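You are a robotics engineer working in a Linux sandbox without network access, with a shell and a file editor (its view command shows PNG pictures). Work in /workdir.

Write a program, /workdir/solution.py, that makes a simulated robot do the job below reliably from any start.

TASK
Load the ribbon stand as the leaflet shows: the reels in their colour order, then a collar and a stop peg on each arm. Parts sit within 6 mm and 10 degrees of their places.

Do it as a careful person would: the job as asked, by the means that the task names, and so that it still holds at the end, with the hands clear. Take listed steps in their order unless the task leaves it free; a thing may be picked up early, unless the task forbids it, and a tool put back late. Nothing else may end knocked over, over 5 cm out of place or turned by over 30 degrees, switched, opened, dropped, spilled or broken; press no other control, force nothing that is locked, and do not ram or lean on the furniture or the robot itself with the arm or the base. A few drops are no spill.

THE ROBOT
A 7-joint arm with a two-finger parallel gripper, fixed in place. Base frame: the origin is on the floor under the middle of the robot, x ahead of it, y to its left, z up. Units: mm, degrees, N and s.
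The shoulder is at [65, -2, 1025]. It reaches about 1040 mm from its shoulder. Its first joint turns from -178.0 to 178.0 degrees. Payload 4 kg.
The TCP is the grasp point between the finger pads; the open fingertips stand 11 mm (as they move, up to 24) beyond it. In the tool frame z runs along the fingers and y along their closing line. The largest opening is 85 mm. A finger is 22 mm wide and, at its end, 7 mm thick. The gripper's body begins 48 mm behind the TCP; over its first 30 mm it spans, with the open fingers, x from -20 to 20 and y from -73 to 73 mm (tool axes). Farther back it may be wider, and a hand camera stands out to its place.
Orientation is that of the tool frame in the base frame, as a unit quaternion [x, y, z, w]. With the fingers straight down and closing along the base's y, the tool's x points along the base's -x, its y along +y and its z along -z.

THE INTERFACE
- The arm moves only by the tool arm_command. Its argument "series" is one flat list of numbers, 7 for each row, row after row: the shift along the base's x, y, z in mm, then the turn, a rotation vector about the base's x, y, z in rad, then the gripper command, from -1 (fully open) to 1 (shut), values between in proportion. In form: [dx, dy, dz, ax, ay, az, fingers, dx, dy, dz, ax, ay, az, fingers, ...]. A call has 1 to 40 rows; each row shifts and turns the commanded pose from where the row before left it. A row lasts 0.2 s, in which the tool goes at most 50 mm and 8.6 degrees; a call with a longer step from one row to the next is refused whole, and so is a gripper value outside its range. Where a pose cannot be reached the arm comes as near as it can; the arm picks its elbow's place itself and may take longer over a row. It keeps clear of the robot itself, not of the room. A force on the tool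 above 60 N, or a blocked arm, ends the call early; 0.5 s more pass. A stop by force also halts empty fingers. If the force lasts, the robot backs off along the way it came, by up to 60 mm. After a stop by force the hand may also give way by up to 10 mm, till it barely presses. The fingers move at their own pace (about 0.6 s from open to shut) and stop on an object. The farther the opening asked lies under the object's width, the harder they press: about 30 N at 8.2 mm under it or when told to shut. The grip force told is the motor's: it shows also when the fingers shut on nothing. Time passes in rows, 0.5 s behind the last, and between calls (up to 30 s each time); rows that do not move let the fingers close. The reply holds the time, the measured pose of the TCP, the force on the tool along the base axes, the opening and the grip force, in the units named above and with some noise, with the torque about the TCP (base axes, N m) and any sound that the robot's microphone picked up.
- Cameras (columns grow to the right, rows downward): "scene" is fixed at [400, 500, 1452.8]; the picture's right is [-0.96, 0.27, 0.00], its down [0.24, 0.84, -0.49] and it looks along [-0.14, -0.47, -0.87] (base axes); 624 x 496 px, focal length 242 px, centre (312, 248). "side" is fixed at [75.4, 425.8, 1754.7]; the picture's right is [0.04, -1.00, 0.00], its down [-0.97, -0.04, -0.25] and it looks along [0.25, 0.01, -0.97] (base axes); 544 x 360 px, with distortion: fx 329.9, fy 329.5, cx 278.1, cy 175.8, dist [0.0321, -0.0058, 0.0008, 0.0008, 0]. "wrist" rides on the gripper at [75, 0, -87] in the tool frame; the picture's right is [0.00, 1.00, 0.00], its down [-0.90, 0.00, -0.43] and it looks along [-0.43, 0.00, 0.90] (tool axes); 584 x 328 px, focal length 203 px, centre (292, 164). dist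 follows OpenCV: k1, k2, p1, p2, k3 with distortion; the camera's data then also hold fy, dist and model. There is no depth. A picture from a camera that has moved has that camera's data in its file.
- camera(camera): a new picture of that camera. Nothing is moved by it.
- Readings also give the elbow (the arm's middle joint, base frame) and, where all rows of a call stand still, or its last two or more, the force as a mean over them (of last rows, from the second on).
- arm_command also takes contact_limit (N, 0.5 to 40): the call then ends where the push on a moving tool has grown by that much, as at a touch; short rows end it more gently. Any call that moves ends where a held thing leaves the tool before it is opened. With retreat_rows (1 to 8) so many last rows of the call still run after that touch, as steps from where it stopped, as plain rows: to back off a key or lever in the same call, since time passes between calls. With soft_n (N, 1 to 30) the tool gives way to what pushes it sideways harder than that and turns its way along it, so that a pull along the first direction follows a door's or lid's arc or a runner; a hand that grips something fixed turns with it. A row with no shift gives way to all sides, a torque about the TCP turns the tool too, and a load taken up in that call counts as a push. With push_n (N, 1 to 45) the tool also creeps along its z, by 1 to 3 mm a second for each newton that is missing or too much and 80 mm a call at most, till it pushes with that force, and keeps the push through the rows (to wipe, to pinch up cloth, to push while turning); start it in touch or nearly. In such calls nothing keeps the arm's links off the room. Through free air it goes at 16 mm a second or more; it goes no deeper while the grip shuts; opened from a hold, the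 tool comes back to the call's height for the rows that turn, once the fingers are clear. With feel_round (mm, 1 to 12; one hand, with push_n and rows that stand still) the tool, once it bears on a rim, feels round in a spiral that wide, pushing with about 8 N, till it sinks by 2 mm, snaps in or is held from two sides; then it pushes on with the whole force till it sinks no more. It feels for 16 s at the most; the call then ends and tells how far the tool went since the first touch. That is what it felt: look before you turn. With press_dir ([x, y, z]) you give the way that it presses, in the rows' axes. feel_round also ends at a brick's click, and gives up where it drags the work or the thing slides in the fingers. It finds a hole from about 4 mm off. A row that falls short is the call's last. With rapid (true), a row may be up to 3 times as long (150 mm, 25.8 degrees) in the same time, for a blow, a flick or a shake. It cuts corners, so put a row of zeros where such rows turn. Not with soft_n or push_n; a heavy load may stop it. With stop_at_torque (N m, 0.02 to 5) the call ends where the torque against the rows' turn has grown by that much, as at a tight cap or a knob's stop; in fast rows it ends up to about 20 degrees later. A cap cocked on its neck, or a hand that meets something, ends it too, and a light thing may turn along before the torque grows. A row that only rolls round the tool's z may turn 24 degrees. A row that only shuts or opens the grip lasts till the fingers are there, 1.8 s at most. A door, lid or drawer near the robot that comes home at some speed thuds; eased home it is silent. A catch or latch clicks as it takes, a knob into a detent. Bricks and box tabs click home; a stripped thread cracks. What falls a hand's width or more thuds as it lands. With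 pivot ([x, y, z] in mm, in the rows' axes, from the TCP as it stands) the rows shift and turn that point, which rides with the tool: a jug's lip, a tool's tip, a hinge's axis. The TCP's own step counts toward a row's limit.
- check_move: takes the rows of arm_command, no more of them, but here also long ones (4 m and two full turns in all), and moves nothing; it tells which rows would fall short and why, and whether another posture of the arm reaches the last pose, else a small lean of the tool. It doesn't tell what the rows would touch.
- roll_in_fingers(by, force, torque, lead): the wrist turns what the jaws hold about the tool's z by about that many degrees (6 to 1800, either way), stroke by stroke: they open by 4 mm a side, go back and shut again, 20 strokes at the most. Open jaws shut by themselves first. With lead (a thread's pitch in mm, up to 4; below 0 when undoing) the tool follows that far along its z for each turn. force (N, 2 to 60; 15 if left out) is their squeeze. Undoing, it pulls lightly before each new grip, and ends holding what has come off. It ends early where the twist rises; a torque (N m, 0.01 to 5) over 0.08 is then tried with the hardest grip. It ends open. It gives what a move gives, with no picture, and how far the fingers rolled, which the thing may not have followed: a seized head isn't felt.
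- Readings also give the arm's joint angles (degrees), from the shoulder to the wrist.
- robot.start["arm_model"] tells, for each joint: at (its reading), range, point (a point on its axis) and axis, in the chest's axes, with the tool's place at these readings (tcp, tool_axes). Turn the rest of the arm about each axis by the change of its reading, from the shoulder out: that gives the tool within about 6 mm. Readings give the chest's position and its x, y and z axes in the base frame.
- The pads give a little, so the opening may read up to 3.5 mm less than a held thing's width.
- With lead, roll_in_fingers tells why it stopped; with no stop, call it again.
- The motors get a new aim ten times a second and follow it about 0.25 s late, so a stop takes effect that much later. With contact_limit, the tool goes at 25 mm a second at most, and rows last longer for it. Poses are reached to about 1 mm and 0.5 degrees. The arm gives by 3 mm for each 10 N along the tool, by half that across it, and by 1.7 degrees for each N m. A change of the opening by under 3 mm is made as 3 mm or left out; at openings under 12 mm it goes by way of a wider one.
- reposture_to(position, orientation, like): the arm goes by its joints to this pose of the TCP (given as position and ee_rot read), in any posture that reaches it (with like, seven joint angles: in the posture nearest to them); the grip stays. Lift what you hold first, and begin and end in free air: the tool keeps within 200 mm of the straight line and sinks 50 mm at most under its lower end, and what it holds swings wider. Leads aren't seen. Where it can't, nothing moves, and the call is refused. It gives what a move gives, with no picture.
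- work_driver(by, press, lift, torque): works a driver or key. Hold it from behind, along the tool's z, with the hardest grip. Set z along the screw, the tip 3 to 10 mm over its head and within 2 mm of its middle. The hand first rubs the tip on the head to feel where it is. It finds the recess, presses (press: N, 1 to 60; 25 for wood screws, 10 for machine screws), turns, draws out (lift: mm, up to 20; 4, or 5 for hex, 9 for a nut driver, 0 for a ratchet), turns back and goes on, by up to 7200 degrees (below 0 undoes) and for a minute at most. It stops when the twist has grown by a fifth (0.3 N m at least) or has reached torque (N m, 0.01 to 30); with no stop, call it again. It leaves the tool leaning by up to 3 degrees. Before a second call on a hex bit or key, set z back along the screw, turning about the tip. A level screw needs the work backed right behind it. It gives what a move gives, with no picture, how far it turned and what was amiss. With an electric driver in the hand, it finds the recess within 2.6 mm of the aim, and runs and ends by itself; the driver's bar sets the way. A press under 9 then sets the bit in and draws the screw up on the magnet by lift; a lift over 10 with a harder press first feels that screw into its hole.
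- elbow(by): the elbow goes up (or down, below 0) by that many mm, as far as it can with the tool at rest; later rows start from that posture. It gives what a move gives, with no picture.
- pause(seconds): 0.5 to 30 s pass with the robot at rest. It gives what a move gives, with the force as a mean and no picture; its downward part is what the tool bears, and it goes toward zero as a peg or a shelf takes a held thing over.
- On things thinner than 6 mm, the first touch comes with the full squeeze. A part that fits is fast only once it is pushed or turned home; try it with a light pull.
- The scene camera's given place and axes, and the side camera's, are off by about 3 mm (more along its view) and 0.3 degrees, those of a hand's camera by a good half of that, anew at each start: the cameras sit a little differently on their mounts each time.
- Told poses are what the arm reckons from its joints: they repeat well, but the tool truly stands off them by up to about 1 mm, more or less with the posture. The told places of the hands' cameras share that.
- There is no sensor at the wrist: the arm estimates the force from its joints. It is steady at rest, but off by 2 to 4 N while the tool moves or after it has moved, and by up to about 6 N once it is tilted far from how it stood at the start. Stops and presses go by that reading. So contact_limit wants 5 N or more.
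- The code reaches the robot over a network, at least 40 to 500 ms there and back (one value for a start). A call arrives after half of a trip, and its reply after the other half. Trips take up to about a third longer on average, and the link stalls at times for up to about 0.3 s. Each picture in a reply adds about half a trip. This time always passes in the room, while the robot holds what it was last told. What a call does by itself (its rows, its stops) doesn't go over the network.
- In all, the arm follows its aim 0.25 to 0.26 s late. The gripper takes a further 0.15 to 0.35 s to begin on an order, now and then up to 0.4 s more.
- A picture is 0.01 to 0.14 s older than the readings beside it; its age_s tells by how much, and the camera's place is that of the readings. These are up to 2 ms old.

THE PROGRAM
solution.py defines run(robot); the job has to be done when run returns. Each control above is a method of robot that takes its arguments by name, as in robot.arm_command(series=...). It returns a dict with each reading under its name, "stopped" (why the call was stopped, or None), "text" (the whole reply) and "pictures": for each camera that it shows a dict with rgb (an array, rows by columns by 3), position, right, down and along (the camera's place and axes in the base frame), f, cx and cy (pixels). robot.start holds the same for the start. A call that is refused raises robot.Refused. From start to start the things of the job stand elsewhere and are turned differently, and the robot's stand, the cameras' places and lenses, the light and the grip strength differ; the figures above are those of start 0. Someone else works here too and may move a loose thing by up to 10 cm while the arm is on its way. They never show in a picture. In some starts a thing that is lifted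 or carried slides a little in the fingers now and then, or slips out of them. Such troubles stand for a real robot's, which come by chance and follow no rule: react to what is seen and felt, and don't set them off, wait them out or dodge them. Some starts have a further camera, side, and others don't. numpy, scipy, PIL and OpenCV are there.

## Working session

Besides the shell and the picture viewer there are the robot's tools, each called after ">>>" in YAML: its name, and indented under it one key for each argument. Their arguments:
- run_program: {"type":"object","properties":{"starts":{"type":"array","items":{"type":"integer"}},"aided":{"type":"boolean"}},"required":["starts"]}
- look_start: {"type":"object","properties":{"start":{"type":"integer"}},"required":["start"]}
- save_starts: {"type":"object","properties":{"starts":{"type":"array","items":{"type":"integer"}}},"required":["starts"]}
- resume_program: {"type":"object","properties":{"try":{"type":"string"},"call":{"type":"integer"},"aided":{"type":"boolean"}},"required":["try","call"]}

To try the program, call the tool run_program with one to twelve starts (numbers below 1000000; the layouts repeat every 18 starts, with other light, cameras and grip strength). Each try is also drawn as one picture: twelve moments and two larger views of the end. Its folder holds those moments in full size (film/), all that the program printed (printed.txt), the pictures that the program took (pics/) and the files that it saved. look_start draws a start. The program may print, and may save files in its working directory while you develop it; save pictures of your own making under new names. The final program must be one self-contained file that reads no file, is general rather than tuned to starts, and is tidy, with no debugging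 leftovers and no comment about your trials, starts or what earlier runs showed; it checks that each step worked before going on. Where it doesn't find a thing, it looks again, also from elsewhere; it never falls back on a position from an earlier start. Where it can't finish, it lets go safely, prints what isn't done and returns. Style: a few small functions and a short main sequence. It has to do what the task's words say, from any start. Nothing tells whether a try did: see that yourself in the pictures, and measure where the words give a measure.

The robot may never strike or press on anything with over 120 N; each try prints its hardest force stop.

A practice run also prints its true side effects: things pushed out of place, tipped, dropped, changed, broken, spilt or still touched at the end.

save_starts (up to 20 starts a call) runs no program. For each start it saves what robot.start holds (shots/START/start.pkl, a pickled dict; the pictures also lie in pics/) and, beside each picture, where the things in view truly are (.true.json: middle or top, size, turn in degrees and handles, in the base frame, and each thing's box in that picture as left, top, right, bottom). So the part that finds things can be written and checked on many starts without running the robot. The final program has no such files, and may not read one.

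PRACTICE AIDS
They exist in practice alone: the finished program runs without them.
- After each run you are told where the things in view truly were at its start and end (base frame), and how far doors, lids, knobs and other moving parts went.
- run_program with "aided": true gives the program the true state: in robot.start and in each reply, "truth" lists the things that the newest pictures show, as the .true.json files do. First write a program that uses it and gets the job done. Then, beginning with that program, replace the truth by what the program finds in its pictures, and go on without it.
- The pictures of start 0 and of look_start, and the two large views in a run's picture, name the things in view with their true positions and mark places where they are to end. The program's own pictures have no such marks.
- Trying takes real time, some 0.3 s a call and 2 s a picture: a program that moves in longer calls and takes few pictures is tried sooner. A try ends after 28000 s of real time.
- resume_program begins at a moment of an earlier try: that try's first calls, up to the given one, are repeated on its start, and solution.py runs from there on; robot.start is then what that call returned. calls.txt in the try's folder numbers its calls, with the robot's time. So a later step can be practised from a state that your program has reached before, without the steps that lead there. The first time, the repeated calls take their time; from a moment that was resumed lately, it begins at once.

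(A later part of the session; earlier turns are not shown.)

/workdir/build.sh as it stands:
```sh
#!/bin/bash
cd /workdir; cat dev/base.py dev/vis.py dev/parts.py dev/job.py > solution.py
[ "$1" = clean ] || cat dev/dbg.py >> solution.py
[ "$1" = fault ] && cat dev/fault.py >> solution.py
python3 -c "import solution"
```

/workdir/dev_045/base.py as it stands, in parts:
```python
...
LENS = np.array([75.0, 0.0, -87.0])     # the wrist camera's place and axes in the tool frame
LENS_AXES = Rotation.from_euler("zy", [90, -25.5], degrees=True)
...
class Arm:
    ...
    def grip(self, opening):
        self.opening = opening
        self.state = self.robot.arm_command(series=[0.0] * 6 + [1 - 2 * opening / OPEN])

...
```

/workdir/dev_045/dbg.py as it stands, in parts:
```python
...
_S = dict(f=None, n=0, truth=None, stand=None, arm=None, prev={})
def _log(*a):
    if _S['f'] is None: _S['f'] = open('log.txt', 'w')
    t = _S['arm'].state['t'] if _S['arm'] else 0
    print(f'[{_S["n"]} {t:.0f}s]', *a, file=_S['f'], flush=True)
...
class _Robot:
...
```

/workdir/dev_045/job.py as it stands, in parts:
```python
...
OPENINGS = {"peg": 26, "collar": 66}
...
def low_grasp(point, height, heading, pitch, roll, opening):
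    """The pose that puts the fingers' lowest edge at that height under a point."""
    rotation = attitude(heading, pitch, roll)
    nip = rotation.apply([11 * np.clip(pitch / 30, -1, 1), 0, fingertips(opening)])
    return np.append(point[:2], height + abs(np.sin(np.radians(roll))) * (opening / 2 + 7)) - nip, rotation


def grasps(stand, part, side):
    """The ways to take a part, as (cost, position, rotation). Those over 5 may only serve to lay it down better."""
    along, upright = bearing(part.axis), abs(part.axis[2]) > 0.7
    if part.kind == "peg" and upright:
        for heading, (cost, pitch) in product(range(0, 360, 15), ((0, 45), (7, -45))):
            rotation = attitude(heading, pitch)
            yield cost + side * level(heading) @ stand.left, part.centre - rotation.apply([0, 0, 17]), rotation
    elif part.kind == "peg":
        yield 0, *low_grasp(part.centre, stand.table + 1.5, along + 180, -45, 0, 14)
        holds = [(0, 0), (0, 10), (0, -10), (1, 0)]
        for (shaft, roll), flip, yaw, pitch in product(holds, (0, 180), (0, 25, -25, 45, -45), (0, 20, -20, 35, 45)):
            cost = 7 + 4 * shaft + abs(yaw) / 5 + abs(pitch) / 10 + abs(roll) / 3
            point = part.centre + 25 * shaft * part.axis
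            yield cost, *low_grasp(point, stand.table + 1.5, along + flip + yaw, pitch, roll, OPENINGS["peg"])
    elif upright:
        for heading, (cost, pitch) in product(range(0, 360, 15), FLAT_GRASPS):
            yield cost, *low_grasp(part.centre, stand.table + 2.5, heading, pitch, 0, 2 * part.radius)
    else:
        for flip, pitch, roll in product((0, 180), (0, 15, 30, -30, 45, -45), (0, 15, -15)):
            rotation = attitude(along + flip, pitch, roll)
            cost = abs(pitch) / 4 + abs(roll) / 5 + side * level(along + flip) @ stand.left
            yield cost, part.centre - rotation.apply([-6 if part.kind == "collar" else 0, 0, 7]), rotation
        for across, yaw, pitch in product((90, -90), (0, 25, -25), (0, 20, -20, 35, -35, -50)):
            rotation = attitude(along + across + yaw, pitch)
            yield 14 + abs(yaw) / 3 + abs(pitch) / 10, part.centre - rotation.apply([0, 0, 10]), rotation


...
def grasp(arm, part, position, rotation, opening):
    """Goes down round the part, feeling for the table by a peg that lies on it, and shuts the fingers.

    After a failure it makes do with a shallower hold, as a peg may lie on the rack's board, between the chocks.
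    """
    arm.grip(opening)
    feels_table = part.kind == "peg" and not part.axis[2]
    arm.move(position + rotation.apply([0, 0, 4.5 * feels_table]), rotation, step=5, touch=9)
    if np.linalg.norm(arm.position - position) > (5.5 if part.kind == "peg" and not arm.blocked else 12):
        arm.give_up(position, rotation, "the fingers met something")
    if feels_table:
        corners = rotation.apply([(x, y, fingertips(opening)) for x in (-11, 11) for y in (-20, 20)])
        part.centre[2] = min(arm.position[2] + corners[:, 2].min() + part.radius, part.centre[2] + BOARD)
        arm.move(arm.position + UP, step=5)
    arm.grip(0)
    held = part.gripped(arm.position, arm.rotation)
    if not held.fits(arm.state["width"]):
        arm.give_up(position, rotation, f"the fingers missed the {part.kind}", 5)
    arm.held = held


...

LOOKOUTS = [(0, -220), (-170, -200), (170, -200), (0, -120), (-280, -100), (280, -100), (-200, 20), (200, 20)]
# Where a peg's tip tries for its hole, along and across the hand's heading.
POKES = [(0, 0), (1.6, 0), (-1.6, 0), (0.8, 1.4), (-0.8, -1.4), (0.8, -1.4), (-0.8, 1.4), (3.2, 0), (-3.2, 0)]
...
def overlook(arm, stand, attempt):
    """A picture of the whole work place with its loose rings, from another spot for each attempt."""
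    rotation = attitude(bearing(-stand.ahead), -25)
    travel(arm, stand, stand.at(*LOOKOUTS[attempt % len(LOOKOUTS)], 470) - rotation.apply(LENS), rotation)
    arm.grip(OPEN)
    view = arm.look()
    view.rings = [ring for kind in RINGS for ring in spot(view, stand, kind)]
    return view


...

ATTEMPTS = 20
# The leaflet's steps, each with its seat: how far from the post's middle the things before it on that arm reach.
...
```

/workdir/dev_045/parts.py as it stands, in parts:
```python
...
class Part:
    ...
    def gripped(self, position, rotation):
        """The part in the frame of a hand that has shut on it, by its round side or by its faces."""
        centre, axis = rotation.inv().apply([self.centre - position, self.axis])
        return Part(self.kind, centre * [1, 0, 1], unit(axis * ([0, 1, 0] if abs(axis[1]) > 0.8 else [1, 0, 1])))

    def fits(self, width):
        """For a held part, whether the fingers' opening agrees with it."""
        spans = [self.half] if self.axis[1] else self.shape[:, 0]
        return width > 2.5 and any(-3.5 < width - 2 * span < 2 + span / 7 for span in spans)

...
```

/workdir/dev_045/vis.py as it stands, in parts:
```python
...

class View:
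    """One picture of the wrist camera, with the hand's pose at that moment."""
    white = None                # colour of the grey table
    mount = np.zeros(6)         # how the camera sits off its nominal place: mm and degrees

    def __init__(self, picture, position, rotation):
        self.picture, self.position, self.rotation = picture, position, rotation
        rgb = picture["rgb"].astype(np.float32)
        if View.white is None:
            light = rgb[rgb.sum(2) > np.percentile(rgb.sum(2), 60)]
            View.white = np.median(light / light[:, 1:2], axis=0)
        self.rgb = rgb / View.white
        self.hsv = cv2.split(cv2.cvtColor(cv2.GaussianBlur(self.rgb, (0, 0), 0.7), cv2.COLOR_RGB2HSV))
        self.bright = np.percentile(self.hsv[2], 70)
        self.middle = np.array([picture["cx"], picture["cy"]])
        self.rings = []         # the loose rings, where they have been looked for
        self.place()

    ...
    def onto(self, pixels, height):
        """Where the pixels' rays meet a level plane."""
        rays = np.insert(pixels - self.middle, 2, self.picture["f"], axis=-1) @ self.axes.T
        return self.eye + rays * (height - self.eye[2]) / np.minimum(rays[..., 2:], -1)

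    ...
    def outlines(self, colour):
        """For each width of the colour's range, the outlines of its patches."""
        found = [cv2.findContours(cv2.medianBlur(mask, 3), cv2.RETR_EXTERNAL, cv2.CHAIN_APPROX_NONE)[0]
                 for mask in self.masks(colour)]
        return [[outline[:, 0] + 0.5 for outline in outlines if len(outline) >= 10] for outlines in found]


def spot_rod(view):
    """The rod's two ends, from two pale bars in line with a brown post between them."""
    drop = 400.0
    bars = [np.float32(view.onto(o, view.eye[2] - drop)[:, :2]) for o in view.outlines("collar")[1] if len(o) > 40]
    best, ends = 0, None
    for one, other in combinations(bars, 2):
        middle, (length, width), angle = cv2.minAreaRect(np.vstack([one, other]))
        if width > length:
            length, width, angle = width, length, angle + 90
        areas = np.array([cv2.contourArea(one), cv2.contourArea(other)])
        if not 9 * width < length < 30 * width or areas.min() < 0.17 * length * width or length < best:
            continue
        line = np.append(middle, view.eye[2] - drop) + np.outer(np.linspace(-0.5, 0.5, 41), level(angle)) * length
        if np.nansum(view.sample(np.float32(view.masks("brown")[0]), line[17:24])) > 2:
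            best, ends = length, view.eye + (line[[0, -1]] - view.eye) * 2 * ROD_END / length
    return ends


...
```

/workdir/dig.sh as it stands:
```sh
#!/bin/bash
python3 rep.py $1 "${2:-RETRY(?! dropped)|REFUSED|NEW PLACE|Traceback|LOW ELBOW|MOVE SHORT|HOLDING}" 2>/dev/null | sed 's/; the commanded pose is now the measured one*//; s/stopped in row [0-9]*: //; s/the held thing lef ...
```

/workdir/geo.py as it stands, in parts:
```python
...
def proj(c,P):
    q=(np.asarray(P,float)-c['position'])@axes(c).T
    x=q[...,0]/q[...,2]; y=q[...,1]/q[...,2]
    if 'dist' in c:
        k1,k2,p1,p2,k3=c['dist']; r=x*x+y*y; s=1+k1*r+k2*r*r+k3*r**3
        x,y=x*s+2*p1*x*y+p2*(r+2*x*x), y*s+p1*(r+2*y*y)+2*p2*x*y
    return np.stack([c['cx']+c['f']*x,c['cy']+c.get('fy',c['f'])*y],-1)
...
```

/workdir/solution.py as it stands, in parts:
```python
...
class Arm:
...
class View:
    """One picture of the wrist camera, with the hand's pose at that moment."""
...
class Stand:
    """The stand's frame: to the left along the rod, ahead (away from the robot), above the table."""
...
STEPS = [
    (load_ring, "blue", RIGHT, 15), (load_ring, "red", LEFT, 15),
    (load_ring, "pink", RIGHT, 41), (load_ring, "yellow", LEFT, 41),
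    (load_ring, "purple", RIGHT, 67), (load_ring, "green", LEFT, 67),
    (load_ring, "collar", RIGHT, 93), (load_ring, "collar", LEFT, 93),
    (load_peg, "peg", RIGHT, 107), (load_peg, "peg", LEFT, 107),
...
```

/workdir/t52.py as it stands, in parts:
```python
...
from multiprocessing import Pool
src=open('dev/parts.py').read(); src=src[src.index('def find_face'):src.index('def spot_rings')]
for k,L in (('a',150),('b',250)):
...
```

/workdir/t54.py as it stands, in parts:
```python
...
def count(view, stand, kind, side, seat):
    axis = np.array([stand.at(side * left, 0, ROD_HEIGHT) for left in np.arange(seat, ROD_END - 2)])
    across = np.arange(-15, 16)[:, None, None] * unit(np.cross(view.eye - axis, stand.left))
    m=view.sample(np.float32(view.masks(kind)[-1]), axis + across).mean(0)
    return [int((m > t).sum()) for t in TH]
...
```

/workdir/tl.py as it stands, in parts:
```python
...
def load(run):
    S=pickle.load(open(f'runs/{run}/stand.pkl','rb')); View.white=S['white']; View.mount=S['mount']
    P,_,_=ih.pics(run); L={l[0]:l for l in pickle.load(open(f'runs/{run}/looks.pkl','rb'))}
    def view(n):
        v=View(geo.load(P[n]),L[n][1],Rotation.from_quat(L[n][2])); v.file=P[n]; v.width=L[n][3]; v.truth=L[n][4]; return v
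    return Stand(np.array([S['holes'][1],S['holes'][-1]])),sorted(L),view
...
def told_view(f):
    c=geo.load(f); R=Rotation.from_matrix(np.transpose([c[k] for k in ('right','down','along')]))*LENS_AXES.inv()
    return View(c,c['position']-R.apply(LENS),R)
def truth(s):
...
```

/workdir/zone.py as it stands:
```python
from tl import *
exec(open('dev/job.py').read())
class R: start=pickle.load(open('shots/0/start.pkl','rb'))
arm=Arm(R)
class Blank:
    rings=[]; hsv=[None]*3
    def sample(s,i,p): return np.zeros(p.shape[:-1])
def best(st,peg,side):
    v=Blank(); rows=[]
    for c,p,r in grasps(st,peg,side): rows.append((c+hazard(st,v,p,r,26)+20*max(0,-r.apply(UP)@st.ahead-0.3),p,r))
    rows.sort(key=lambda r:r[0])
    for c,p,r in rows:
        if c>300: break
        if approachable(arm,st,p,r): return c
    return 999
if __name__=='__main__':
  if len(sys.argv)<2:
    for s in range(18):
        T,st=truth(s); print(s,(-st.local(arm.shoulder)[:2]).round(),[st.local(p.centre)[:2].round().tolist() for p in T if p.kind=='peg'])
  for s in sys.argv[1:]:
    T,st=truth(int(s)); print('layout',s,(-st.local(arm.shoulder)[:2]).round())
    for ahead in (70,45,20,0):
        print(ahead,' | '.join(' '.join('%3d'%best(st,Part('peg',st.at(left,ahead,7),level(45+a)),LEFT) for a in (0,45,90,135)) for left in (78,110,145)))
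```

```bash
cd /workdir && python3 - <<'E'
def sub(p,a,b):
    s=open(p).read(); assert s.count(a)==1,(a,s.count(a)); open(p,'w').write(s.replace(a,b))
J,P='dev/job.py','dev/parts.py'
sub(P,'spans = [self.half] if self.axis[1] else','spans = [np.ptp(self.shape[:, 1]) / 2] if self.axis[1] else')
sub(P,'by its round side or by its faces.','by its round side or by its ends.')
sub(J,'''along + flip + yaw, pitch, roll, OPENINGS["peg"])
''','''along + flip + yaw, pitch, roll, OPENINGS["peg"])
        for across, yaw, pitch in product((90, -90), (0, 15, -15), (20, 35, 45)):
            middle = part.centre + 13 * part.axis
            yield 35 + abs(yaw) / 2, *low_grasp(middle, stand.table + 2, along + across + yaw, pitch, 0, 48)
''')
sub(J,'''    arm.grip(opening)
    feels_table = part.kind == "peg" and not part.axis[2]
''','''    by_ends = part.gripped(position, rotation).axis[1]
    feels_table = part.kind == "peg" and not part.axis[2] and not by_ends
    arm.grip(max(opening, 62) if by_ends else opening)
''')
sub(J,'''LOOKOUTS = [(0, -220), (-170, -200), (170, -200), (0, -120), (-280, -100), (280, -100), (-200, 20), (200, 20)]
''','''# Places for the camera. The low ones see under the loaded arms.
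LOOKOUTS = [(0, -220, 470), (-170, -200, 470), (170, -200, 470), (0, -120, 470),
            (-280, -100, 330), (280, -100, 330), (-200, 20, 470), (200, 20, 470)]
''')
sub(J,'len(LOOKOUTS)], 470)','len(LOOKOUTS)])')
sub(J,'ATTEMPTS = 20','ATTEMPTS = 32')
E
sed -i 's/for a in (0,45,90,135))/for a in range(0,360,45))/; s/for left in (78,110,145)/for left in (72,100)/' zone.py; python3 zone.py 6 9 10; python3 - <<'E'
import json
for s in range(18):
    t=json.load(open(f'/workdir/shots/{s}/pics/000_wrist.true.json'))['things']
    print(s,sum('reel' in x['name'] for x in t),sum('collar' in x['name'] for x in t),sum('peg' in x['name'] for x in t),end=' | ')
E
```

```text
layout 6 [ 33. 537.]
70  62  46  37  46  63  46  37  46 |  61  46  32  30  62  46  37  36
45 106 180 137 192 999 999 999 204 |  61  37  26  20  89  40  31  30
20 999 253 114  66 145 999 999 999 |  89  43  20  15  25  43  34  42
0 168 999  37  15  40 249 207 198 |  24  41  15  14  19  37  23  15
layout 9 [ 33. 687.]
70 999 999 999 999 999 999 999 999 | 198 285  59  91 198 999 191 189
45 999 999 999 999 999 999 999 999 | 217 285  45  36 168 999 181 124
20 999 999 211  66 112 999 999 999 | 121  81  24  15  20 193  99  87
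0 168 288  37  15  20 169 207 155 |  24  52  23  14  19  37  23  15
layout 10 [ 83. 737.]
70 999 999 999 999 999 999 999 999 | 999 999 999 999 999 999 999 999
45 999 999 999 999 999 999 999 999 | 999 999 999  36 168 999 999 999
20 999 999 211  66 112 999 999 999 | 164 148  24  15  20 193 164 155
0 146 288  37  15  20 169 207 144 |  24  52  24  14  19  37  24  15
0 6 2 2 | 1 6 2 2 | 2 6 2 2 | 3 6 2 2 | 4 6 2 2 | 5 6 2 2 | 6 6 2 2 | 7 6 2 2 | 8 6 2 2 | 9 6 2 2 | 10 6 2 2 | 11 6 2 2 | 12 6 2 2 | 13 6 2 2 | 14 6 2 2 | 15 6 2 2 | 16 6 2 2 | 17 6 2 2 | 
```

```bash
cd /workdir && cat > inject.sh <<'E'
#!/bin/bash
# inject.sh RUN_with_stand.pkl first_step : logging build that skips measuring (tests only)
cd /workdir; ./build.sh; python3 - "$@" <<'P'
import pickle,sys
S=pickle.load(open(f'runs/{sys.argv[1]}/stand.pkl','rb'))
open('solution.py','a').write(f'''
def measure_stand(arm):
    View.mount = np.array({S['mount'].tolist()}); View.white = np.array({S['white'].tolist()}, np.float32)
    _S['arm'] = arm; _S['stand'] = Stand(np.array({[S['holes'][1].tolist(), S['holes'][-1].tolist()]}))
    return _S['stand']
del STEPS[:{sys.argv[2]}]
''')
P
E
chmod +x inject.sh; sed -n 370,380p runs/045_start613014/calls.txt | tr '\n' ';'; ./build.sh && cat >> solution.py <<'E'
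def run(robot):
    measure_stand(Arm(_Robot(robot)))
E
```

```text
370 752.0 s arm_command;371 753.5 s arm_command;372 754.8 s pause;373 756.1 s arm_command;374 757.0 s arm_command;375 758.6 s arm_command;376 765.0 s arm_command;377 769.3 s reposture_to;378 771.3 s arm_command;379 771.5 s camera;380 776.9 s reposture_to;
```

>>> resume_program:
  try: "045_start613014"
  call: 1
  aided: true

```text
start 613014: the program ran to its end; ended at 63 s after 42 calls; force stops 0; side effects: none; picture: runs/046_start613014/film.png
truly, at the start (base frame, mm): narrow ribbon reel middle [191.0, 393.0, 763.0], turned 130.0 degrees; narrow ribbon reel middle [407.0, 177.0, 763.0], turned 130.0 degrees; narrow ribbon reel middle [232.0, 352.0, 763.0], turned 130.0 degrees; narrow ribbon reel middle [448.0, 136.0, 763.0], turned 130.0 degrees; narrow ribbon reel middle [150.0, 434.0, 763.0], turned 130.0 degrees; narrow ribbon reel middle [366.0, 218.0, 763.0], turned 130.0 degrees; wooden collar middle [109.0, 475.0, 754.0], turned -49.0 degrees; stop peg middle [355.0, 290.0, 737.0], turned -32.0 degrees; wooden collar middle [489.0, 95.0, 754.0], turned -49.0 degrees; stop peg middle [304.0, 461.0, 737.0], turned 134.0 degrees
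truly, at the end (base frame, mm): narrow ribbon reel middle [191.0, 393.0, 763.0], turned 130.0 degrees; narrow ribbon reel middle [407.0, 177.0, 763.0], turned 130.0 degrees; narrow ribbon reel middle [232.0, 352.0, 763.0], turned 130.0 degrees; narrow ribbon reel middle [448.0, 136.0, 763.0], turned 130.0 degrees; narrow ribbon reel middle [150.0, 434.0, 763.0], turned 130.0 degrees; narrow ribbon reel middle [366.0, 218.0, 763.0], turned 130.0 degrees; wooden collar middle [109.0, 475.0, 754.0], turned -49.0 degrees; stop peg middle [355.0, 290.0, 737.0], turned -32.0 degrees; wooden collar middle [489.0, 95.0, 754.0], turned -49.0 degrees; stop peg middle [304.0, 461.0, 737.0], turned 134.0 degrees; leaflet middle [619.0, 550.0, 863.0], turned -39.0 degrees; stick-on rosette middle [745.0, 45.0, 740.0], turned -45.0 degrees; waxed holder block middle [617.0, -47.0, 746.0], turned 43.0 degrees
truly, parts that move: light switch rocker turns from -7 (shut) to 7 (open) degrees: 7 at the start, 7 to 7 on the way, 7 at the end
```

```bash
cd /workdir && ./inject.sh 046_start613014 9
```

```text
(no output)
```

>>> resume_program:
  try: "045_start613014"
  call: 378
  aided: true

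```text
start 613014: the program ran to its end; ended at 2233 s after 577 calls; force stops 0; side effects: none; picture: runs/047_start613014/film.png
truly, at the start (base frame, mm): narrow ribbon reel middle [191.0, 393.0, 763.0], turned 130.0 degrees; narrow ribbon reel middle [407.0, 177.0, 763.0], turned 130.0 degrees; narrow ribbon reel middle [232.0, 352.0, 763.0], turned 130.0 degrees; narrow ribbon reel middle [448.0, 136.0, 763.0], turned 130.0 degrees; narrow ribbon reel middle [150.0, 434.0, 763.0], turned 130.0 degrees; narrow ribbon reel middle [366.0, 218.0, 763.0], turned 130.0 degrees; wooden collar middle [109.0, 475.0, 754.0], turned -49.0 degrees; stop peg middle [355.0, 290.0, 737.0], turned -32.0 degrees; wooden collar middle [489.0, 95.0, 754.0], turned -49.0 degrees; stop peg middle [304.0, 461.0, 737.0], turned 134.0 degrees
truly, at the end (base frame, mm): narrow ribbon reel middle [396.0, 421.0, 838.0], turned 45.0 degrees; narrow ribbon reel middle [378.0, 440.0, 838.0], turned 45.0 degrees; narrow ribbon reel middle [359.0, 458.0, 838.0], turned 45.0 degrees; narrow ribbon reel middle [436.0, 382.0, 838.0], turned 45.0 degrees; narrow ribbon reel middle [454.0, 363.0, 838.0], turned 45.0 degrees; narrow ribbon reel middle [472.0, 345.0, 838.0], turned 45.0 degrees; wooden collar middle [345.0, 472.0, 838.0], turned 45.0 degrees; stop peg middle [499.0, 318.0, 844.0], turned 169.0 degrees; wooden collar middle [487.0, 331.0, 838.0], turned 45.0 degrees; stop peg middle [394.0, 483.0, 737.0], turned -49.0 degrees; leaflet middle [619.0, 550.0, 863.0], turned -39.0 degrees
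Stopped: stopped in row 4: the force on the tool changed by as much as was asked; the commanded pose now lies on the row's line, as far along as the tool got
Not done: peg on the left arm
```

```bash
cd /workdir && grep -E 'RETRY|picked|close_in|spot peg|NEW PLACE|OVERLOOK|END' runs/047_start613014/log.txt | sed 's/  */ /g; s/array//g' | cut -c1-130 | head -60
```

```text
[0 771s] OVERLOOK 0
[3 776s] NEW PLACE stop peg [73.7 41.6 6.3] -49.0 90
[10 796s] spot peg eye 468 [31.9 9.4 7. ] ax 100/0 m2.00 err [-42.7 -19.3 0.7] | [-27.3 4.7 7. ] ax 160/0 m2.58 err [-101.9 -24. 0
[10 796s] RETRY out of reach at [126.5 -19.4 181.4] w 49.9
[13 800s] OVERLOOK 1
[23 825s] spot peg eye 468 
[23 825s] RETRY no peg in sight at [125.7 -18.4 182.1] w 50.5
[26 830s] OVERLOOK 2
[36 862s] spot peg eye 468 [40.4 7.2 7. ] ax 20/0 m2.19 err [-34.2 -21.5 0.7]
[36 862s] RETRY out of reach at [126.6 -19.1 181.1] w 49.9
[39 865s] OVERLOOK 3
[49 891s] spot peg eye 468 [ 1.7 -170.7 7. ] ax 160/0 m1.33 err [ -72.9 -199.4 0.7] | [ 6.7 -2.8 7. ] ax -90/0 m1.86 err [-67.9 -3
[53 903s] spot peg eye 223 [ 2.4 -176.9 7. ] ax -90/0 m2.40 err [ -72.2 -205.5 0.7]
[53 903s] close_in None
[53 903s] RETRY out of reach at [ -33.4 -122.7 168.1] w 50.5
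[56 907s] OVERLOOK 4
[66 936s] spot peg eye 328 [ 57.8 -169.3 7. ] ax 70/0 m1.58 err [ -16.7 -198. 0.7] | [14.3 32.2 7. ] ax 100/0 m1.90 err [-60.3 3.5
[71 951s] spot peg eye 273 [ 69.5 -41.4 7. ] ax 105/0 m1.32 err [ -5.1 -70. 0.7] | [ -4.7 -173.7 7. ] ax 160/0 m1.41 err [ -79.3 -
[71 951s] close_in None
[71 951s] RETRY out of reach at [ 80. -113.5 168.3] w 49.6
[74 955s] OVERLOOK 5
[84 984s] spot peg eye 329 [ 113.1 -185.5 7. ] ax -50/0 m1.33 err [ 38.6 -214.2 0.7] | [-34.2 -4.7 7. ] ax 0/0 m1.68 err [-108.8 -
[89 1002s] spot peg eye 245 [73.1 56.2 7. ] ax -140/0 m0.33 err [-1.5 27.5 0.7]
[89 1002s] close_in None
[89 1002s] RETRY out of reach at [ 227.8 -175.9 132.2] w 49.9
[92 1006s] OVERLOOK 6
[104 1038s] spot peg eye 468 [-49.7 -46.6 7. ] ax 130/0 m1.04 err [ 60.3 -57. -106.3] | [-55.5 -37.5 7. ] ax 164/0 m2.41 err [ 54.
[108 1051s] spot peg eye 142 
[108 1051s] close_in None
[112 1066s] spot peg eye 143 [72.5 53.3 7. ] ax -140/0 m0.88 err [-2.1 24.6 0.7]
[112 1066s] close_in None
[112 1066s] RETRY no peg in sight at [ 34.6 -113.1 134.2] w 49.9
[115 1070s] OVERLOOK 7
[126 1098s] spot peg eye 468 [69.5 53.3 7. ] ax -150/0 m0.45 err [-5.1 24.7 0.7] | [53.3 39.7 7. ] ax -10/0 m1.10 err [-21.3 11.1 
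[131 1114s] spot peg eye 261 [68.6 52.3 7. ] ax -150/0 m0.54 err [-6. 23.6 0.7] | [65.2 45.7 7. ] ax -160/0 m0.74 err [-9.4 17. 0.
[133 1119s] spot peg eye 182 [67.7 48.1 7. ] ax -150/0 m0.84 err [-6.9 19.4 0.7] | [16.5 61.3 7. ] ax 160/0 m1.82 err [-58.1 32.6 
[134 1120s] close_in (([69.8, 51.7, 28.2]), ([ 164.9, 10. , -180. ]))
[136 1124s] RETRY the fingers met something at [75. 63.8 92.2] w 25.1
[139 1127s] OVERLOOK 8
[151 1159s] spot peg eye 468 
[151 1159s] RETRY no peg in sight at [126.2 -18.6 181.8] w 49.6
[154 1163s] OVERLOOK 9
[164 1189s] spot peg eye 468 
[164 1189s] RETRY no peg in sight at [126. -18.5 180.7] w 49.6
[167 1193s] OVERLOOK 10
[177 1223s] spot peg eye 468 [39. 8.2 7. ] ax 20/0 m2.33 err [-35.6 -20.5 0.7]
[177 1223s] RETRY out of reach at [120.5 -18.4 181.3] w 50.5
[180 1226s] OVERLOOK 11
[190 1252s] spot peg eye 468 [ 1.9 -2.6 7. ] ax -158/0 m2.03 err [-72.7 -31.3 0.7] | [-20. -5.1 7. ] ax 70/0 m2.35 err [-94.5 -33.
[194 1262s] spot peg eye 141 
[194 1262s] close_in None
[194 1262s] RETRY out of reach at [ 97.1 -101.9 131.9] w 50.5
[197 1266s] OVERLOOK 12
[208 1294s] spot peg eye 328 [-103.1 -183.2 7. ] ax 150/0 m1.41 err [ 6.9 -193.6 -106.3] | [74. -3.2 7. ] ax -80/0 m2.75 err [ -0.
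[212 1305s] spot peg eye 261 [ -44.2 -189.7 7. ] ax 120/0 m1.65 err [ 65.8 -200.1 -106.3] | [-46.3 3.7 7. ] ax -160/0 m2.18 err [-
[212 1305s] close_in None
[216 1317s] spot peg eye 140 
[216 1317s] close_in None
[216 1317s] RETRY no peg in sight at [ 127.6 -103.4 130.5] w 49.6
[219 1321s] OVERLOOK 13
```

```bash
cd /workdir && cp dev_045/job.py dev_045/parts.py dev/ && sed -i 's/^ATTEMPTS = 20/ATTEMPTS = 24/' dev/job.py && ./build.sh clean && diff solution.py final_045.py; python3 -c "
for k in range(6): print([800002+18*(20*k+i) for i in range(20)])" | head -1; python3 -c "print(800002%18, 613012%18)"; du -sh shots; df -h /workdir | tail -1
```

```text
953c953
< ATTEMPTS = 24
---
> ATTEMPTS = 20
[800002, 800020, 800038, 800056, 800074, 800092, 800110, 800128, 800146, 800164, 800182, 800200, 800218, 800236, 800254, 800272, 800290, 800308, 800326, 800344]
10 4
109M	shots
/dev/vda        252G  6.1G   76G   8% /
```

>>> save_starts:
  starts: [1000,1001,1002,1003,1004,1005,1006,1007,1008,1009,1010,1011,1012,1013,1014,1015,1016,1017,1018,613012]

```text
shots/1000: start.pkl, pics/000_scene.true.json, pics/000_wrist.true.json, pics/000_side.true.json
shots/1001: start.pkl, pics/000_scene.true.json, pics/000_wrist.true.json, pics/000_side.true.json
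shots/1002: start.pkl, pics/000_scene.true.json, pics/000_wrist.true.json, pics/000_side.true.json
shots/1003: start.pkl, pics/000_scene.true.json, pics/000_wrist.true.json, pics/000_side.true.json
shots/1004: start.pkl, pics/000_scene.true.json, pics/000_wrist.true.json, pics/000_side.true.json
shots/1005: start.pkl, pics/000_scene.true.json, pics/000_wrist.true.json, pics/000_side.true.json
shots/1006: start.pkl, pics/000_scene.true.json, pics/000_wrist.true.json, pics/000_side.true.json
shots/1007: start.pkl, pics/000_scene.true.json, pics/000_wrist.true.json, pics/000_side.true.json
shots/1008: start.pkl, pics/000_scene.true.json, pics/000_wrist.true.json, pics/000_side.true.json
shots/1009: start.pkl, pics/000_scene.true.json, pics/000_wrist.true.json, pics/000_side.true.json
shots/1010: start.pkl, pics/000_scene.true.json, pics/000_wrist.true.json, pics/000_side.true.json
shots/1011: start.pkl, pics/000_scene.true.json, pics/000_wrist.true.json, pics/000_side.true.json
shots/1012: start.pkl, pics/000_scene.true.json, pics/000_wrist.true.json, pics/000_side.true.json
shots/1013: start.pkl, pics/000_scene.true.json, pics/000_wrist.true.json, pics/000_side.true.json
shots/1014: start.pkl, pics/000_scene.true.json, pics/000_wrist.true.json, pics/000_side.true.json
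shots/1015: start.pkl, pics/000_scene.true.json, pics/000_wrist.true.json, pics/000_side.true.json
shots/1016: start.pkl, pics/000_scene.true.json, pics/000_wrist.true.json, pics/000_side.true.json
shots/1017: start.pkl, pics/000_scene.true.json, pics/000_wrist.true.json, pics/000_side.true.json
shots/1018: start.pkl, pics/000_scene.true.json, pics/000_wrist.true.json, pics/000_side.true.json
shots/613012: start.pkl, pics/000_scene.true.json, pics/000_wrist.true.json, pics/000_side.true.json
```

```bash
cd /workdir && cat > survey.py <<'E'
from tl import *
import os
rows=[]
for d in glob.glob('shots/*'):
    s=int(d.split('/')[1]); T,st=truth(s); c=geo.load(d+'/pics/000_wrist.png'); rgb=c['rgb'].astype(np.float32)
    def at(P):
        q=geo.proj(c,np.array(P)).astype(int); q=q[(q[:,0]>=0)&(q[:,0]<rgb.shape[1])&(q[:,1]>=0)&(q[:,1]<rgb.shape[0])]
        return rgb[q[:,1],q[:,0]]
    tb=at([st.at(l,a,0) for l in range(-260,261,10) for a in range(-110,-60,10)]); tb=tb[tb.sum(1)>np.percentile(tb.sum(1),50)]
    rod=at([st.at(sg*l,0,114) for l in range(30,105,3) for sg in (1,-1)])
    rod=rod[rod.sum(1)>=np.percentile(rod.sum(1),50)] if len(rod) else np.zeros((1,3))
    t=np.median(tb,0); rows.append((s,t,np.median(rod,0),t[0]/t[1],t[2]/t[1]))
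print(len(rows))
def show(key,name,n=5,m=3):
    R=sorted(rows,key=key); print(name)
    for r in R[:n]+R[len(R)-m:]: print('  ',r[0],r[1].astype(int),r[2].astype(int),'%.2f %.2f'%r[3:])
show(lambda r:-r[1].max(),'bright',8,3); show(lambda r:r[4]-r[3],'cast',3,3)
E
python3 survey.py
```

```text
56
bright
   613012 [221 215 208] [255 255 218] 1.03 0.97
   19 [210 209 210] [254 251 224] 1.00 1.00
   1016 [189 199 204] [255 255 222] 0.95 1.03
   17 [199 195 197] [255 250 203] 1.02 1.01
   7 [199 193 189] [255 255 213] 1.03 0.98
   25 [167 183 192] [224 234 206] 0.91 1.05
   18 [190 185 179] [251 243 206] 1.03 0.97
   23 [185 183 188] [255 251 201] 1.01 1.03
   1012 [123 127 127] [206 189 143] 0.97 1.00
   11 [126 126 126] [190 167 121] 1.00 1.00
   6 [111 109 103] [178 155 109] 1.02 0.94
cast
   30 [154 134 124] [227 180 133] 1.15 0.93
   1 [141 136 127] [209 186 142] 1.04 0.93
   1005 [154 146 141] [244 208 152] 1.05 0.97
   1016 [189 199 204] [255 255 222] 0.95 1.03
   25 [167 183 192] [224 234 206] 0.91 1.05
   1009 [137 151 159] [205 208 170] 0.91 1.05
```

```bash
cd /workdir && cat > hl.py <<'E'
from tl import *
MODE=[0]
_init=View.__init__
def init(self,picture,position,rotation):
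    _init(self,picture,position,rotation)
    if MODE[0]:
        raw=picture['rgb']; r,g,b=cv2.split(self.rgb)
        if MODE[0]>1: g=np.where(raw[...,1]>250,np.maximum(g,np.minimum(b/0.8,b+MODE[0]*(g-b))),g)
        r=np.where(raw[...,0]>250,np.maximum(r,g+0.17*(g-b)),r)
        self.rgb=cv2.merge([r,g,b]).astype(np.float32)
        self.hsv=cv2.split(cv2.cvtColor(cv2.GaussianBlur(self.rgb,(0,0),0.7),cv2.COLOR_RGB2HSV))
View.__init__=init
def view(f,gain):
    c=geo.load(f); c['rgb']=np.clip(c['rgb']*gain,0,255).astype(np.uint8)
    R=Rotation.from_matrix(np.transpose([c[k] for k in ('right','down','along')]))*LENS_AXES.inv()
    return View(c,c['position']-R.apply(LENS),R)
def level_of(f):
    rgb=geo.load(f)['rgb'].astype(np.float32); return np.median(rgb[rgb.sum(2)>np.percentile(rgb.sum(2),60)],0).max()
if __name__=='__main__':
  runs=sorted(glob.glob('runs/045_*')+glob.glob('runs/036_*'))
  for target in (0,200,215,230,245):
    out=[]
    for MODE[0] in (0,1,1.4,2):
        ok=bad=0
        for d in runs:
            F=sorted(glob.glob(d+'/pics/*_wrist.png'))[1:3]; st=truth(int(d.split('start')[1]))[1]
            gain=target/level_of(F[0]) if target else 1; View.white=None
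            for f in F:
                e=spot_rod(view(f,gain))
                if e is not None:
                    good=np.linalg.norm(e.mean(0)-st.at(0,0,110))<25; ok+=good; bad+=not good
        out.append(f'{ok}/{bad}')
    print(target,out,2*len(runs))
E
python3 hl.py
```

```text
0 ['45/0', '47/0', '47/0', '47/0'] 48
200 ['39/1', '44/0', '44/0', '40/0'] 48
215 ['27/4', '42/1', '46/0', '46/0'] 48
230 ['11/9', '18/8', '29/5', '38/3'] 48
245 ['4/12', '6/12', '9/10', '13/10'] 48
```

```bash
cd /workdir && sed -i 's/for o in view.outlines("collar")\[1\] if len(o) > 40\]/for o in chain(*view.outlines("collar")[:2]) if len(o) > 40]/' dev/vis.py && sed -i 's/for MODE\[0\] in (0,1,1.4,2)/for MODE[0] in (0,1.4,1.7,2,2.5)/' hl.py && python3 hl.py
```

```text
0 ['45/0', '47/0', '47/0', '47/0', '47/0'] 48
200 ['40/1', '44/0', '44/0', '44/0', '44/0'] 48
215 ['27/4', '46/0', '46/0', '46/0', '46/0'] 48
230 ['11/9', '30/5', '35/4', '39/3', '41/1'] 48
245 ['4/12', '9/10', '12/10', '13/10', '18/9'] 48
```

```bash
cd /workdir && python3 - <<'E'
def sub(p,a,b):
    s=open(p).read(); assert s.count(a)==1,(a,s.count(a)); open(p,'w').write(s.replace(a,b))
V='dev/vis.py'
sub(V,'''class View:
''','''def balanced(rgb, white):
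    """The picture without its colour cast, and with overexposed pale wood given its warm colour back."""
    (red, green, blue), clipped = cv2.split(rgb / white), rgb > 250
    green = np.maximum(green, clipped[..., 1] * np.minimum(1.25 * blue, 1.4 * green - 0.4 * blue))
    red = np.maximum(red, clipped[..., 0] * (1.17 * green - 0.17 * blue))
    return cv2.merge([red, green, blue])


class View:
''')
sub(V,'self.rgb = rgb / View.white','self.rgb = balanced(rgb, View.white)')
sub(V,'''    bars = [np.float32(view.onto(o, view.eye[2] - drop)[:, :2]) for o in chain(*view.outlines("collar")[:2]) if len(o) > 40]
''','''    outlines = chain(*view.outlines("collar")[:2])
    bars = [np.float32(view.onto(outline, view.eye[2] - drop)[:, :2]) for outline in outlines if len(outline) > 40]
''')
E
cat > dev/gain.py <<'E'
_init = View.__init__
def _gain(s, picture, *a):
    rgb = picture['rgb'].astype(np.float32)
    if 'gain' not in _S:
        _S['gain'] = TARGET / np.median(rgb[rgb.sum(2) > np.percentile(rgb.sum(2), 60)], 0).max(); _log('GAIN %.2f' % _S['gain'])
    _init(s, dict(picture, rgb=np.clip(rgb * _S['gain'], 0, 255).astype(np.uint8)), *a)
View.__init__ = _gain
E
./build.sh; python3 -c "
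from tl import *
v=told_view('runs/045_start613012/pics/004_wrist.png'); print(v.rgb.dtype, spot_rod(v))"
```

```text
float32 [[691.1  339.45 839.74]
 [498.71 531.72 839.74]]
```

>>> run_program:
  starts: [613012,1016,1009,19]
  aided: true

```text
start 613012: the program ran to its end; ended at 936 s after 468 calls; force stops 0; side effects: none; picture: runs/049_start613012/film.png
truly, at the start (base frame, mm): narrow ribbon reel middle [368.0, 429.0, 763.0], turned 130.0 degrees; narrow ribbon reel middle [584.0, 212.0, 763.0], turned 130.0 degrees; narrow ribbon reel middle [409.0, 387.0, 763.0], turned 130.0 degrees; narrow ribbon reel middle [625.0, 171.0, 763.0], turned 130.0 degrees; narrow ribbon reel middle [327.0, 470.0, 763.0], turned 130.0 degrees; narrow ribbon reel middle [543.0, 253.0, 763.0], turned 130.0 degrees; wooden collar middle [286.0, 511.0, 754.0], turned -49.0 degrees; stop peg middle [414.0, 618.0, 737.0], turned -168.0 degrees; wooden collar middle [666.0, 130.0, 754.0], turned -49.0 degrees; stop peg middle [563.0, 95.0, 737.0], turned -80.0 degrees
truly, at the end (base frame, mm): narrow ribbon reel middle [573.0, 457.0, 838.0], turned 45.0 degrees; narrow ribbon reel middle [554.0, 475.0, 838.0], turned 45.0 degrees; narrow ribbon reel middle [536.0, 494.0, 838.0], turned 45.0 degrees; narrow ribbon reel middle [612.0, 417.0, 838.0], turned 45.0 degrees; narrow ribbon reel middle [631.0, 399.0, 838.0], turned 45.0 degrees; narrow ribbon reel middle [649.0, 380.0, 838.0], turned -135.0 degrees; wooden collar middle [522.0, 508.0, 838.0], turned 45.0 degrees; stop peg middle [509.0, 521.0, 844.0], turned 101.0 degrees; wooden collar middle [663.0, 366.0, 838.0], turned 45.0 degrees; stop peg middle [676.0, 353.0, 844.0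], turned -168.0 degrees
truly, parts that move: light switch rocker turns from -7 (shut) to 7 (open) degrees: 7 at the start, 7 to 7 on the way, 7 at the end

start 1016: the program ran to its end; ended at 944 s after 466 calls; force stops 0; side effects: none; picture: runs/049_start1016/film.png
truly, at the start (base frame, mm): narrow ribbon reel middle [262.0, 322.0, 763.0], turned 130.0 degrees; narrow ribbon reel middle [478.0, 106.0, 763.0], turned 130.0 degrees; narrow ribbon reel middle [303.0, 281.0, 763.0], turned 130.0 degrees; narrow ribbon reel middle [519.0, 65.0, 763.0], turned 130.0 degrees; narrow ribbon reel middle [221.0, 363.0, 763.0], turned 130.0 degrees; narrow ribbon reel middle [437.0, 147.0, 763.0], turned 130.0 degrees; wooden collar middle [180.0, 404.0, 754.0], turned -49.0 degrees; stop peg middle [382.0, 275.0, 737.0], turned 85.0 degrees; wooden collar middle [560.0, 24.0, 754.0], turned -49.0 degrees; stop peg middle [498.0, -34.0, 737.0], turned -159.0 degrees
truly, at the end (base frame, mm): narrow ribbon reel middle [467.0, 351.0, 838.0], turned 45.0 degrees; narrow ribbon reel middle [448.0, 369.0, 838.0], turned 45.0 degrees; narrow ribbon reel middle [430.0, 388.0, 838.0], turned 45.0 degrees; narrow ribbon reel middle [506.0, 311.0, 838.0], turned 45.0 degrees; narrow ribbon reel middle [525.0, 293.0, 838.0], turned 45.0 degrees; narrow ribbon reel middle [543.0, 275.0, 838.0], turned 45.0 degrees; wooden collar middle [416.0, 402.0, 838.0], turned 45.0 degrees; stop peg middle [403.0, 414.0, 844.0], turned 79.0 degrees; wooden collar middle [557.0, 260.0, 838.0], turned 45.0 degrees; stop peg middle [570.0, 247.0, 844.0], turned 169.0 degrees
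truly, parts that move: light switch rocker turns from -7 (shut) to 7 (open) degrees: 7 at the start, 7 to 7 on the way, 7 at the end

start 1009: the program ran to its end; ended at 1149 s after 564 calls; force stops 0; side effects: none; picture: runs/049_start1009/film.png
truly, at the start (base frame, mm): narrow ribbon reel middle [368.0, 429.0, 763.0], turned 130.0 degrees; narrow ribbon reel middle [584.0, 212.0, 763.0], turned 130.0 degrees; narrow ribbon reel middle [409.0, 387.0, 763.0], turned 130.0 degrees; narrow ribbon reel middle [625.0, 171.0, 763.0], turned 130.0 degrees; narrow ribbon reel middle [327.0, 470.0, 763.0], turned 130.0 degrees; narrow ribbon reel middle [543.0, 253.0, 763.0], turned 130.0 degrees; wooden collar middle [286.0, 511.0, 754.0], turned -49.0 degrees; stop peg middle [479.0, 189.0, 737.0], turned 168.0 degrees; wooden collar middle [666.0, 130.0, 754.0], turned -49.0 degrees; stop peg middle [468.0, 469.0, 737.0], turned 11.0 degrees
truly, at the end (base frame, mm): narrow ribbon reel middle [573.0, 457.0, 838.0], turned 45.0 degrees; narrow ribbon reel middle [554.0, 475.0, 838.0], turned 45.0 degrees; narrow ribbon reel middle [536.0, 494.0, 838.0], turned 45.0 degrees; narrow ribbon reel middle [612.0, 417.0, 838.0], turned 45.0 degrees; narrow ribbon reel middle [631.0, 399.0, 838.0], turned 45.0 degrees; narrow ribbon reel middle [649.0, 380.0, 838.0], turned 45.0 degrees; wooden collar middle [522.0, 508.0, 838.0], turned 45.0 degrees; stop peg middle [676.0, 353.0, 844.0], turned -140.0 degrees; wooden collar middle [663.0, 366.0, 838.0], turned 45.0 degrees; stop peg middle [509.0, 521.0, 844.0], turned -56.0 degrees
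truly, parts that move: light switch rocker turns from -7 (shut) to 7 (open) degrees: 7 at the start, 7 to 7 on the way, 7 at the end

start 19: the program ran to its end; ended at 796 s after 418 calls; force stops 0; side effects: none; picture: runs/049_start19/film.png
truly, at the start (base frame, mm): narrow ribbon reel middle [368.0, 429.0, 763.0], turned 130.0 degrees; narrow ribbon reel middle [584.0, 212.0, 763.0], turned 130.0 degrees; narrow ribbon reel middle [409.0, 387.0, 763.0], turned 130.0 degrees; narrow ribbon reel middle [625.0, 171.0, 763.0], turned 130.0 degrees; narrow ribbon reel middle [327.0, 470.0, 763.0], turned 130.0 degrees; narrow ribbon reel middle [543.0, 253.0, 763.0], turned 130.0 degrees; wooden collar middle [286.0, 511.0, 754.0], turned -49.0 degrees; stop peg middle [479.0, 189.0, 737.0], turned 168.0 degrees; wooden collar middle [666.0, 130.0, 754.0], turned -49.0 degrees; stop peg middle [468.0, 469.0, 737.0], turned 11.0 degrees
truly, at the end (base frame, mm): narrow ribbon reel middle [573.0, 457.0, 838.0], turned 45.0 degrees; narrow ribbon reel middle [554.0, 475.0, 838.0], turned 45.0 degrees; narrow ribbon reel middle [536.0, 494.0, 838.0], turned 45.0 degrees; narrow ribbon reel middle [612.0, 417.0, 838.0], turned 45.0 degrees; narrow ribbon reel middle [631.0, 399.0, 838.0], turned 45.0 degrees; narrow ribbon reel middle [649.0, 381.0, 838.0], turned 45.0 degrees; wooden collar middle [522.0, 508.0, 838.0], turned 45.0 degrees; stop peg middle [677.0, 353.0, 844.0], turned 175.0 degrees; wooden collar middle [663.0, 366.0, 838.0], turned 45.0 degrees; stop peg middle [509.0, 520.0, 844.0], turned 98.0 degrees
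truly, parts that move: light switch rocker turns from -7 (shut) to 7 (open) degrees: 7 at the start, 7 to 7 on the way, 7 at the end
```

```bash
cd /workdir && ./dig.sh 049 'RETRY(?! the peg needs)|REFUSED|Traceback|stand \[' 120; ./build.sh; (echo "TARGET = 226"; cat dev/gain.py) >> solution.py; python3 -c "import solution"
```

```text
== runs/049_start1009
[42 62s] stand [509.18, 520.15, 847.99] [675.82, 353.01, 847.76] table 731.07 mount [0.01, -0.43, 2.01, 0.32, 0.19, -0.0
[385 740s] RETRY the fingers missed the peg at [93.5 -77.2 24.7] w 0.0
[400 775s] RETRY no peg in sight at [119.6 -19. 181.6] w 49.9
[425 827s] RETRY the fingers missed the peg at [136.6 10. 26.7] w 0.0
== runs/049_start1016
[42 65s] stand [403.0, 413.82, 848.31] [569.59, 247.06, 848.16] table 731.44 mount [0.37, 0.99, -0.57, 0.24, -0.0, 0.2]
[119 228s] RETRY SLIP at [-193.6 -2.4 116.2] w 16.7
[137 269s] RETRY the pink needs another grasp at [-268.1 8.9 31.7] w 58.9
== runs/049_start19
[42 62s] stand [508.83, 520.67, 847.35] [675.72, 353.99, 847.31] table 730.53 mount [-1.22, 0.05, -1.7, -0.04, 0.04, -0.
== runs/049_start613012
[42 67s] stand [509.18, 518.8, 847.28] [675.68, 351.64, 847.52] table 730.60 mount [-1.99, -0.78, 0.32, 0.16, -0.09, 0.1
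[184 345s] RETRY SLIP at [-197.8 -39.6 80. ] w 0.0
```

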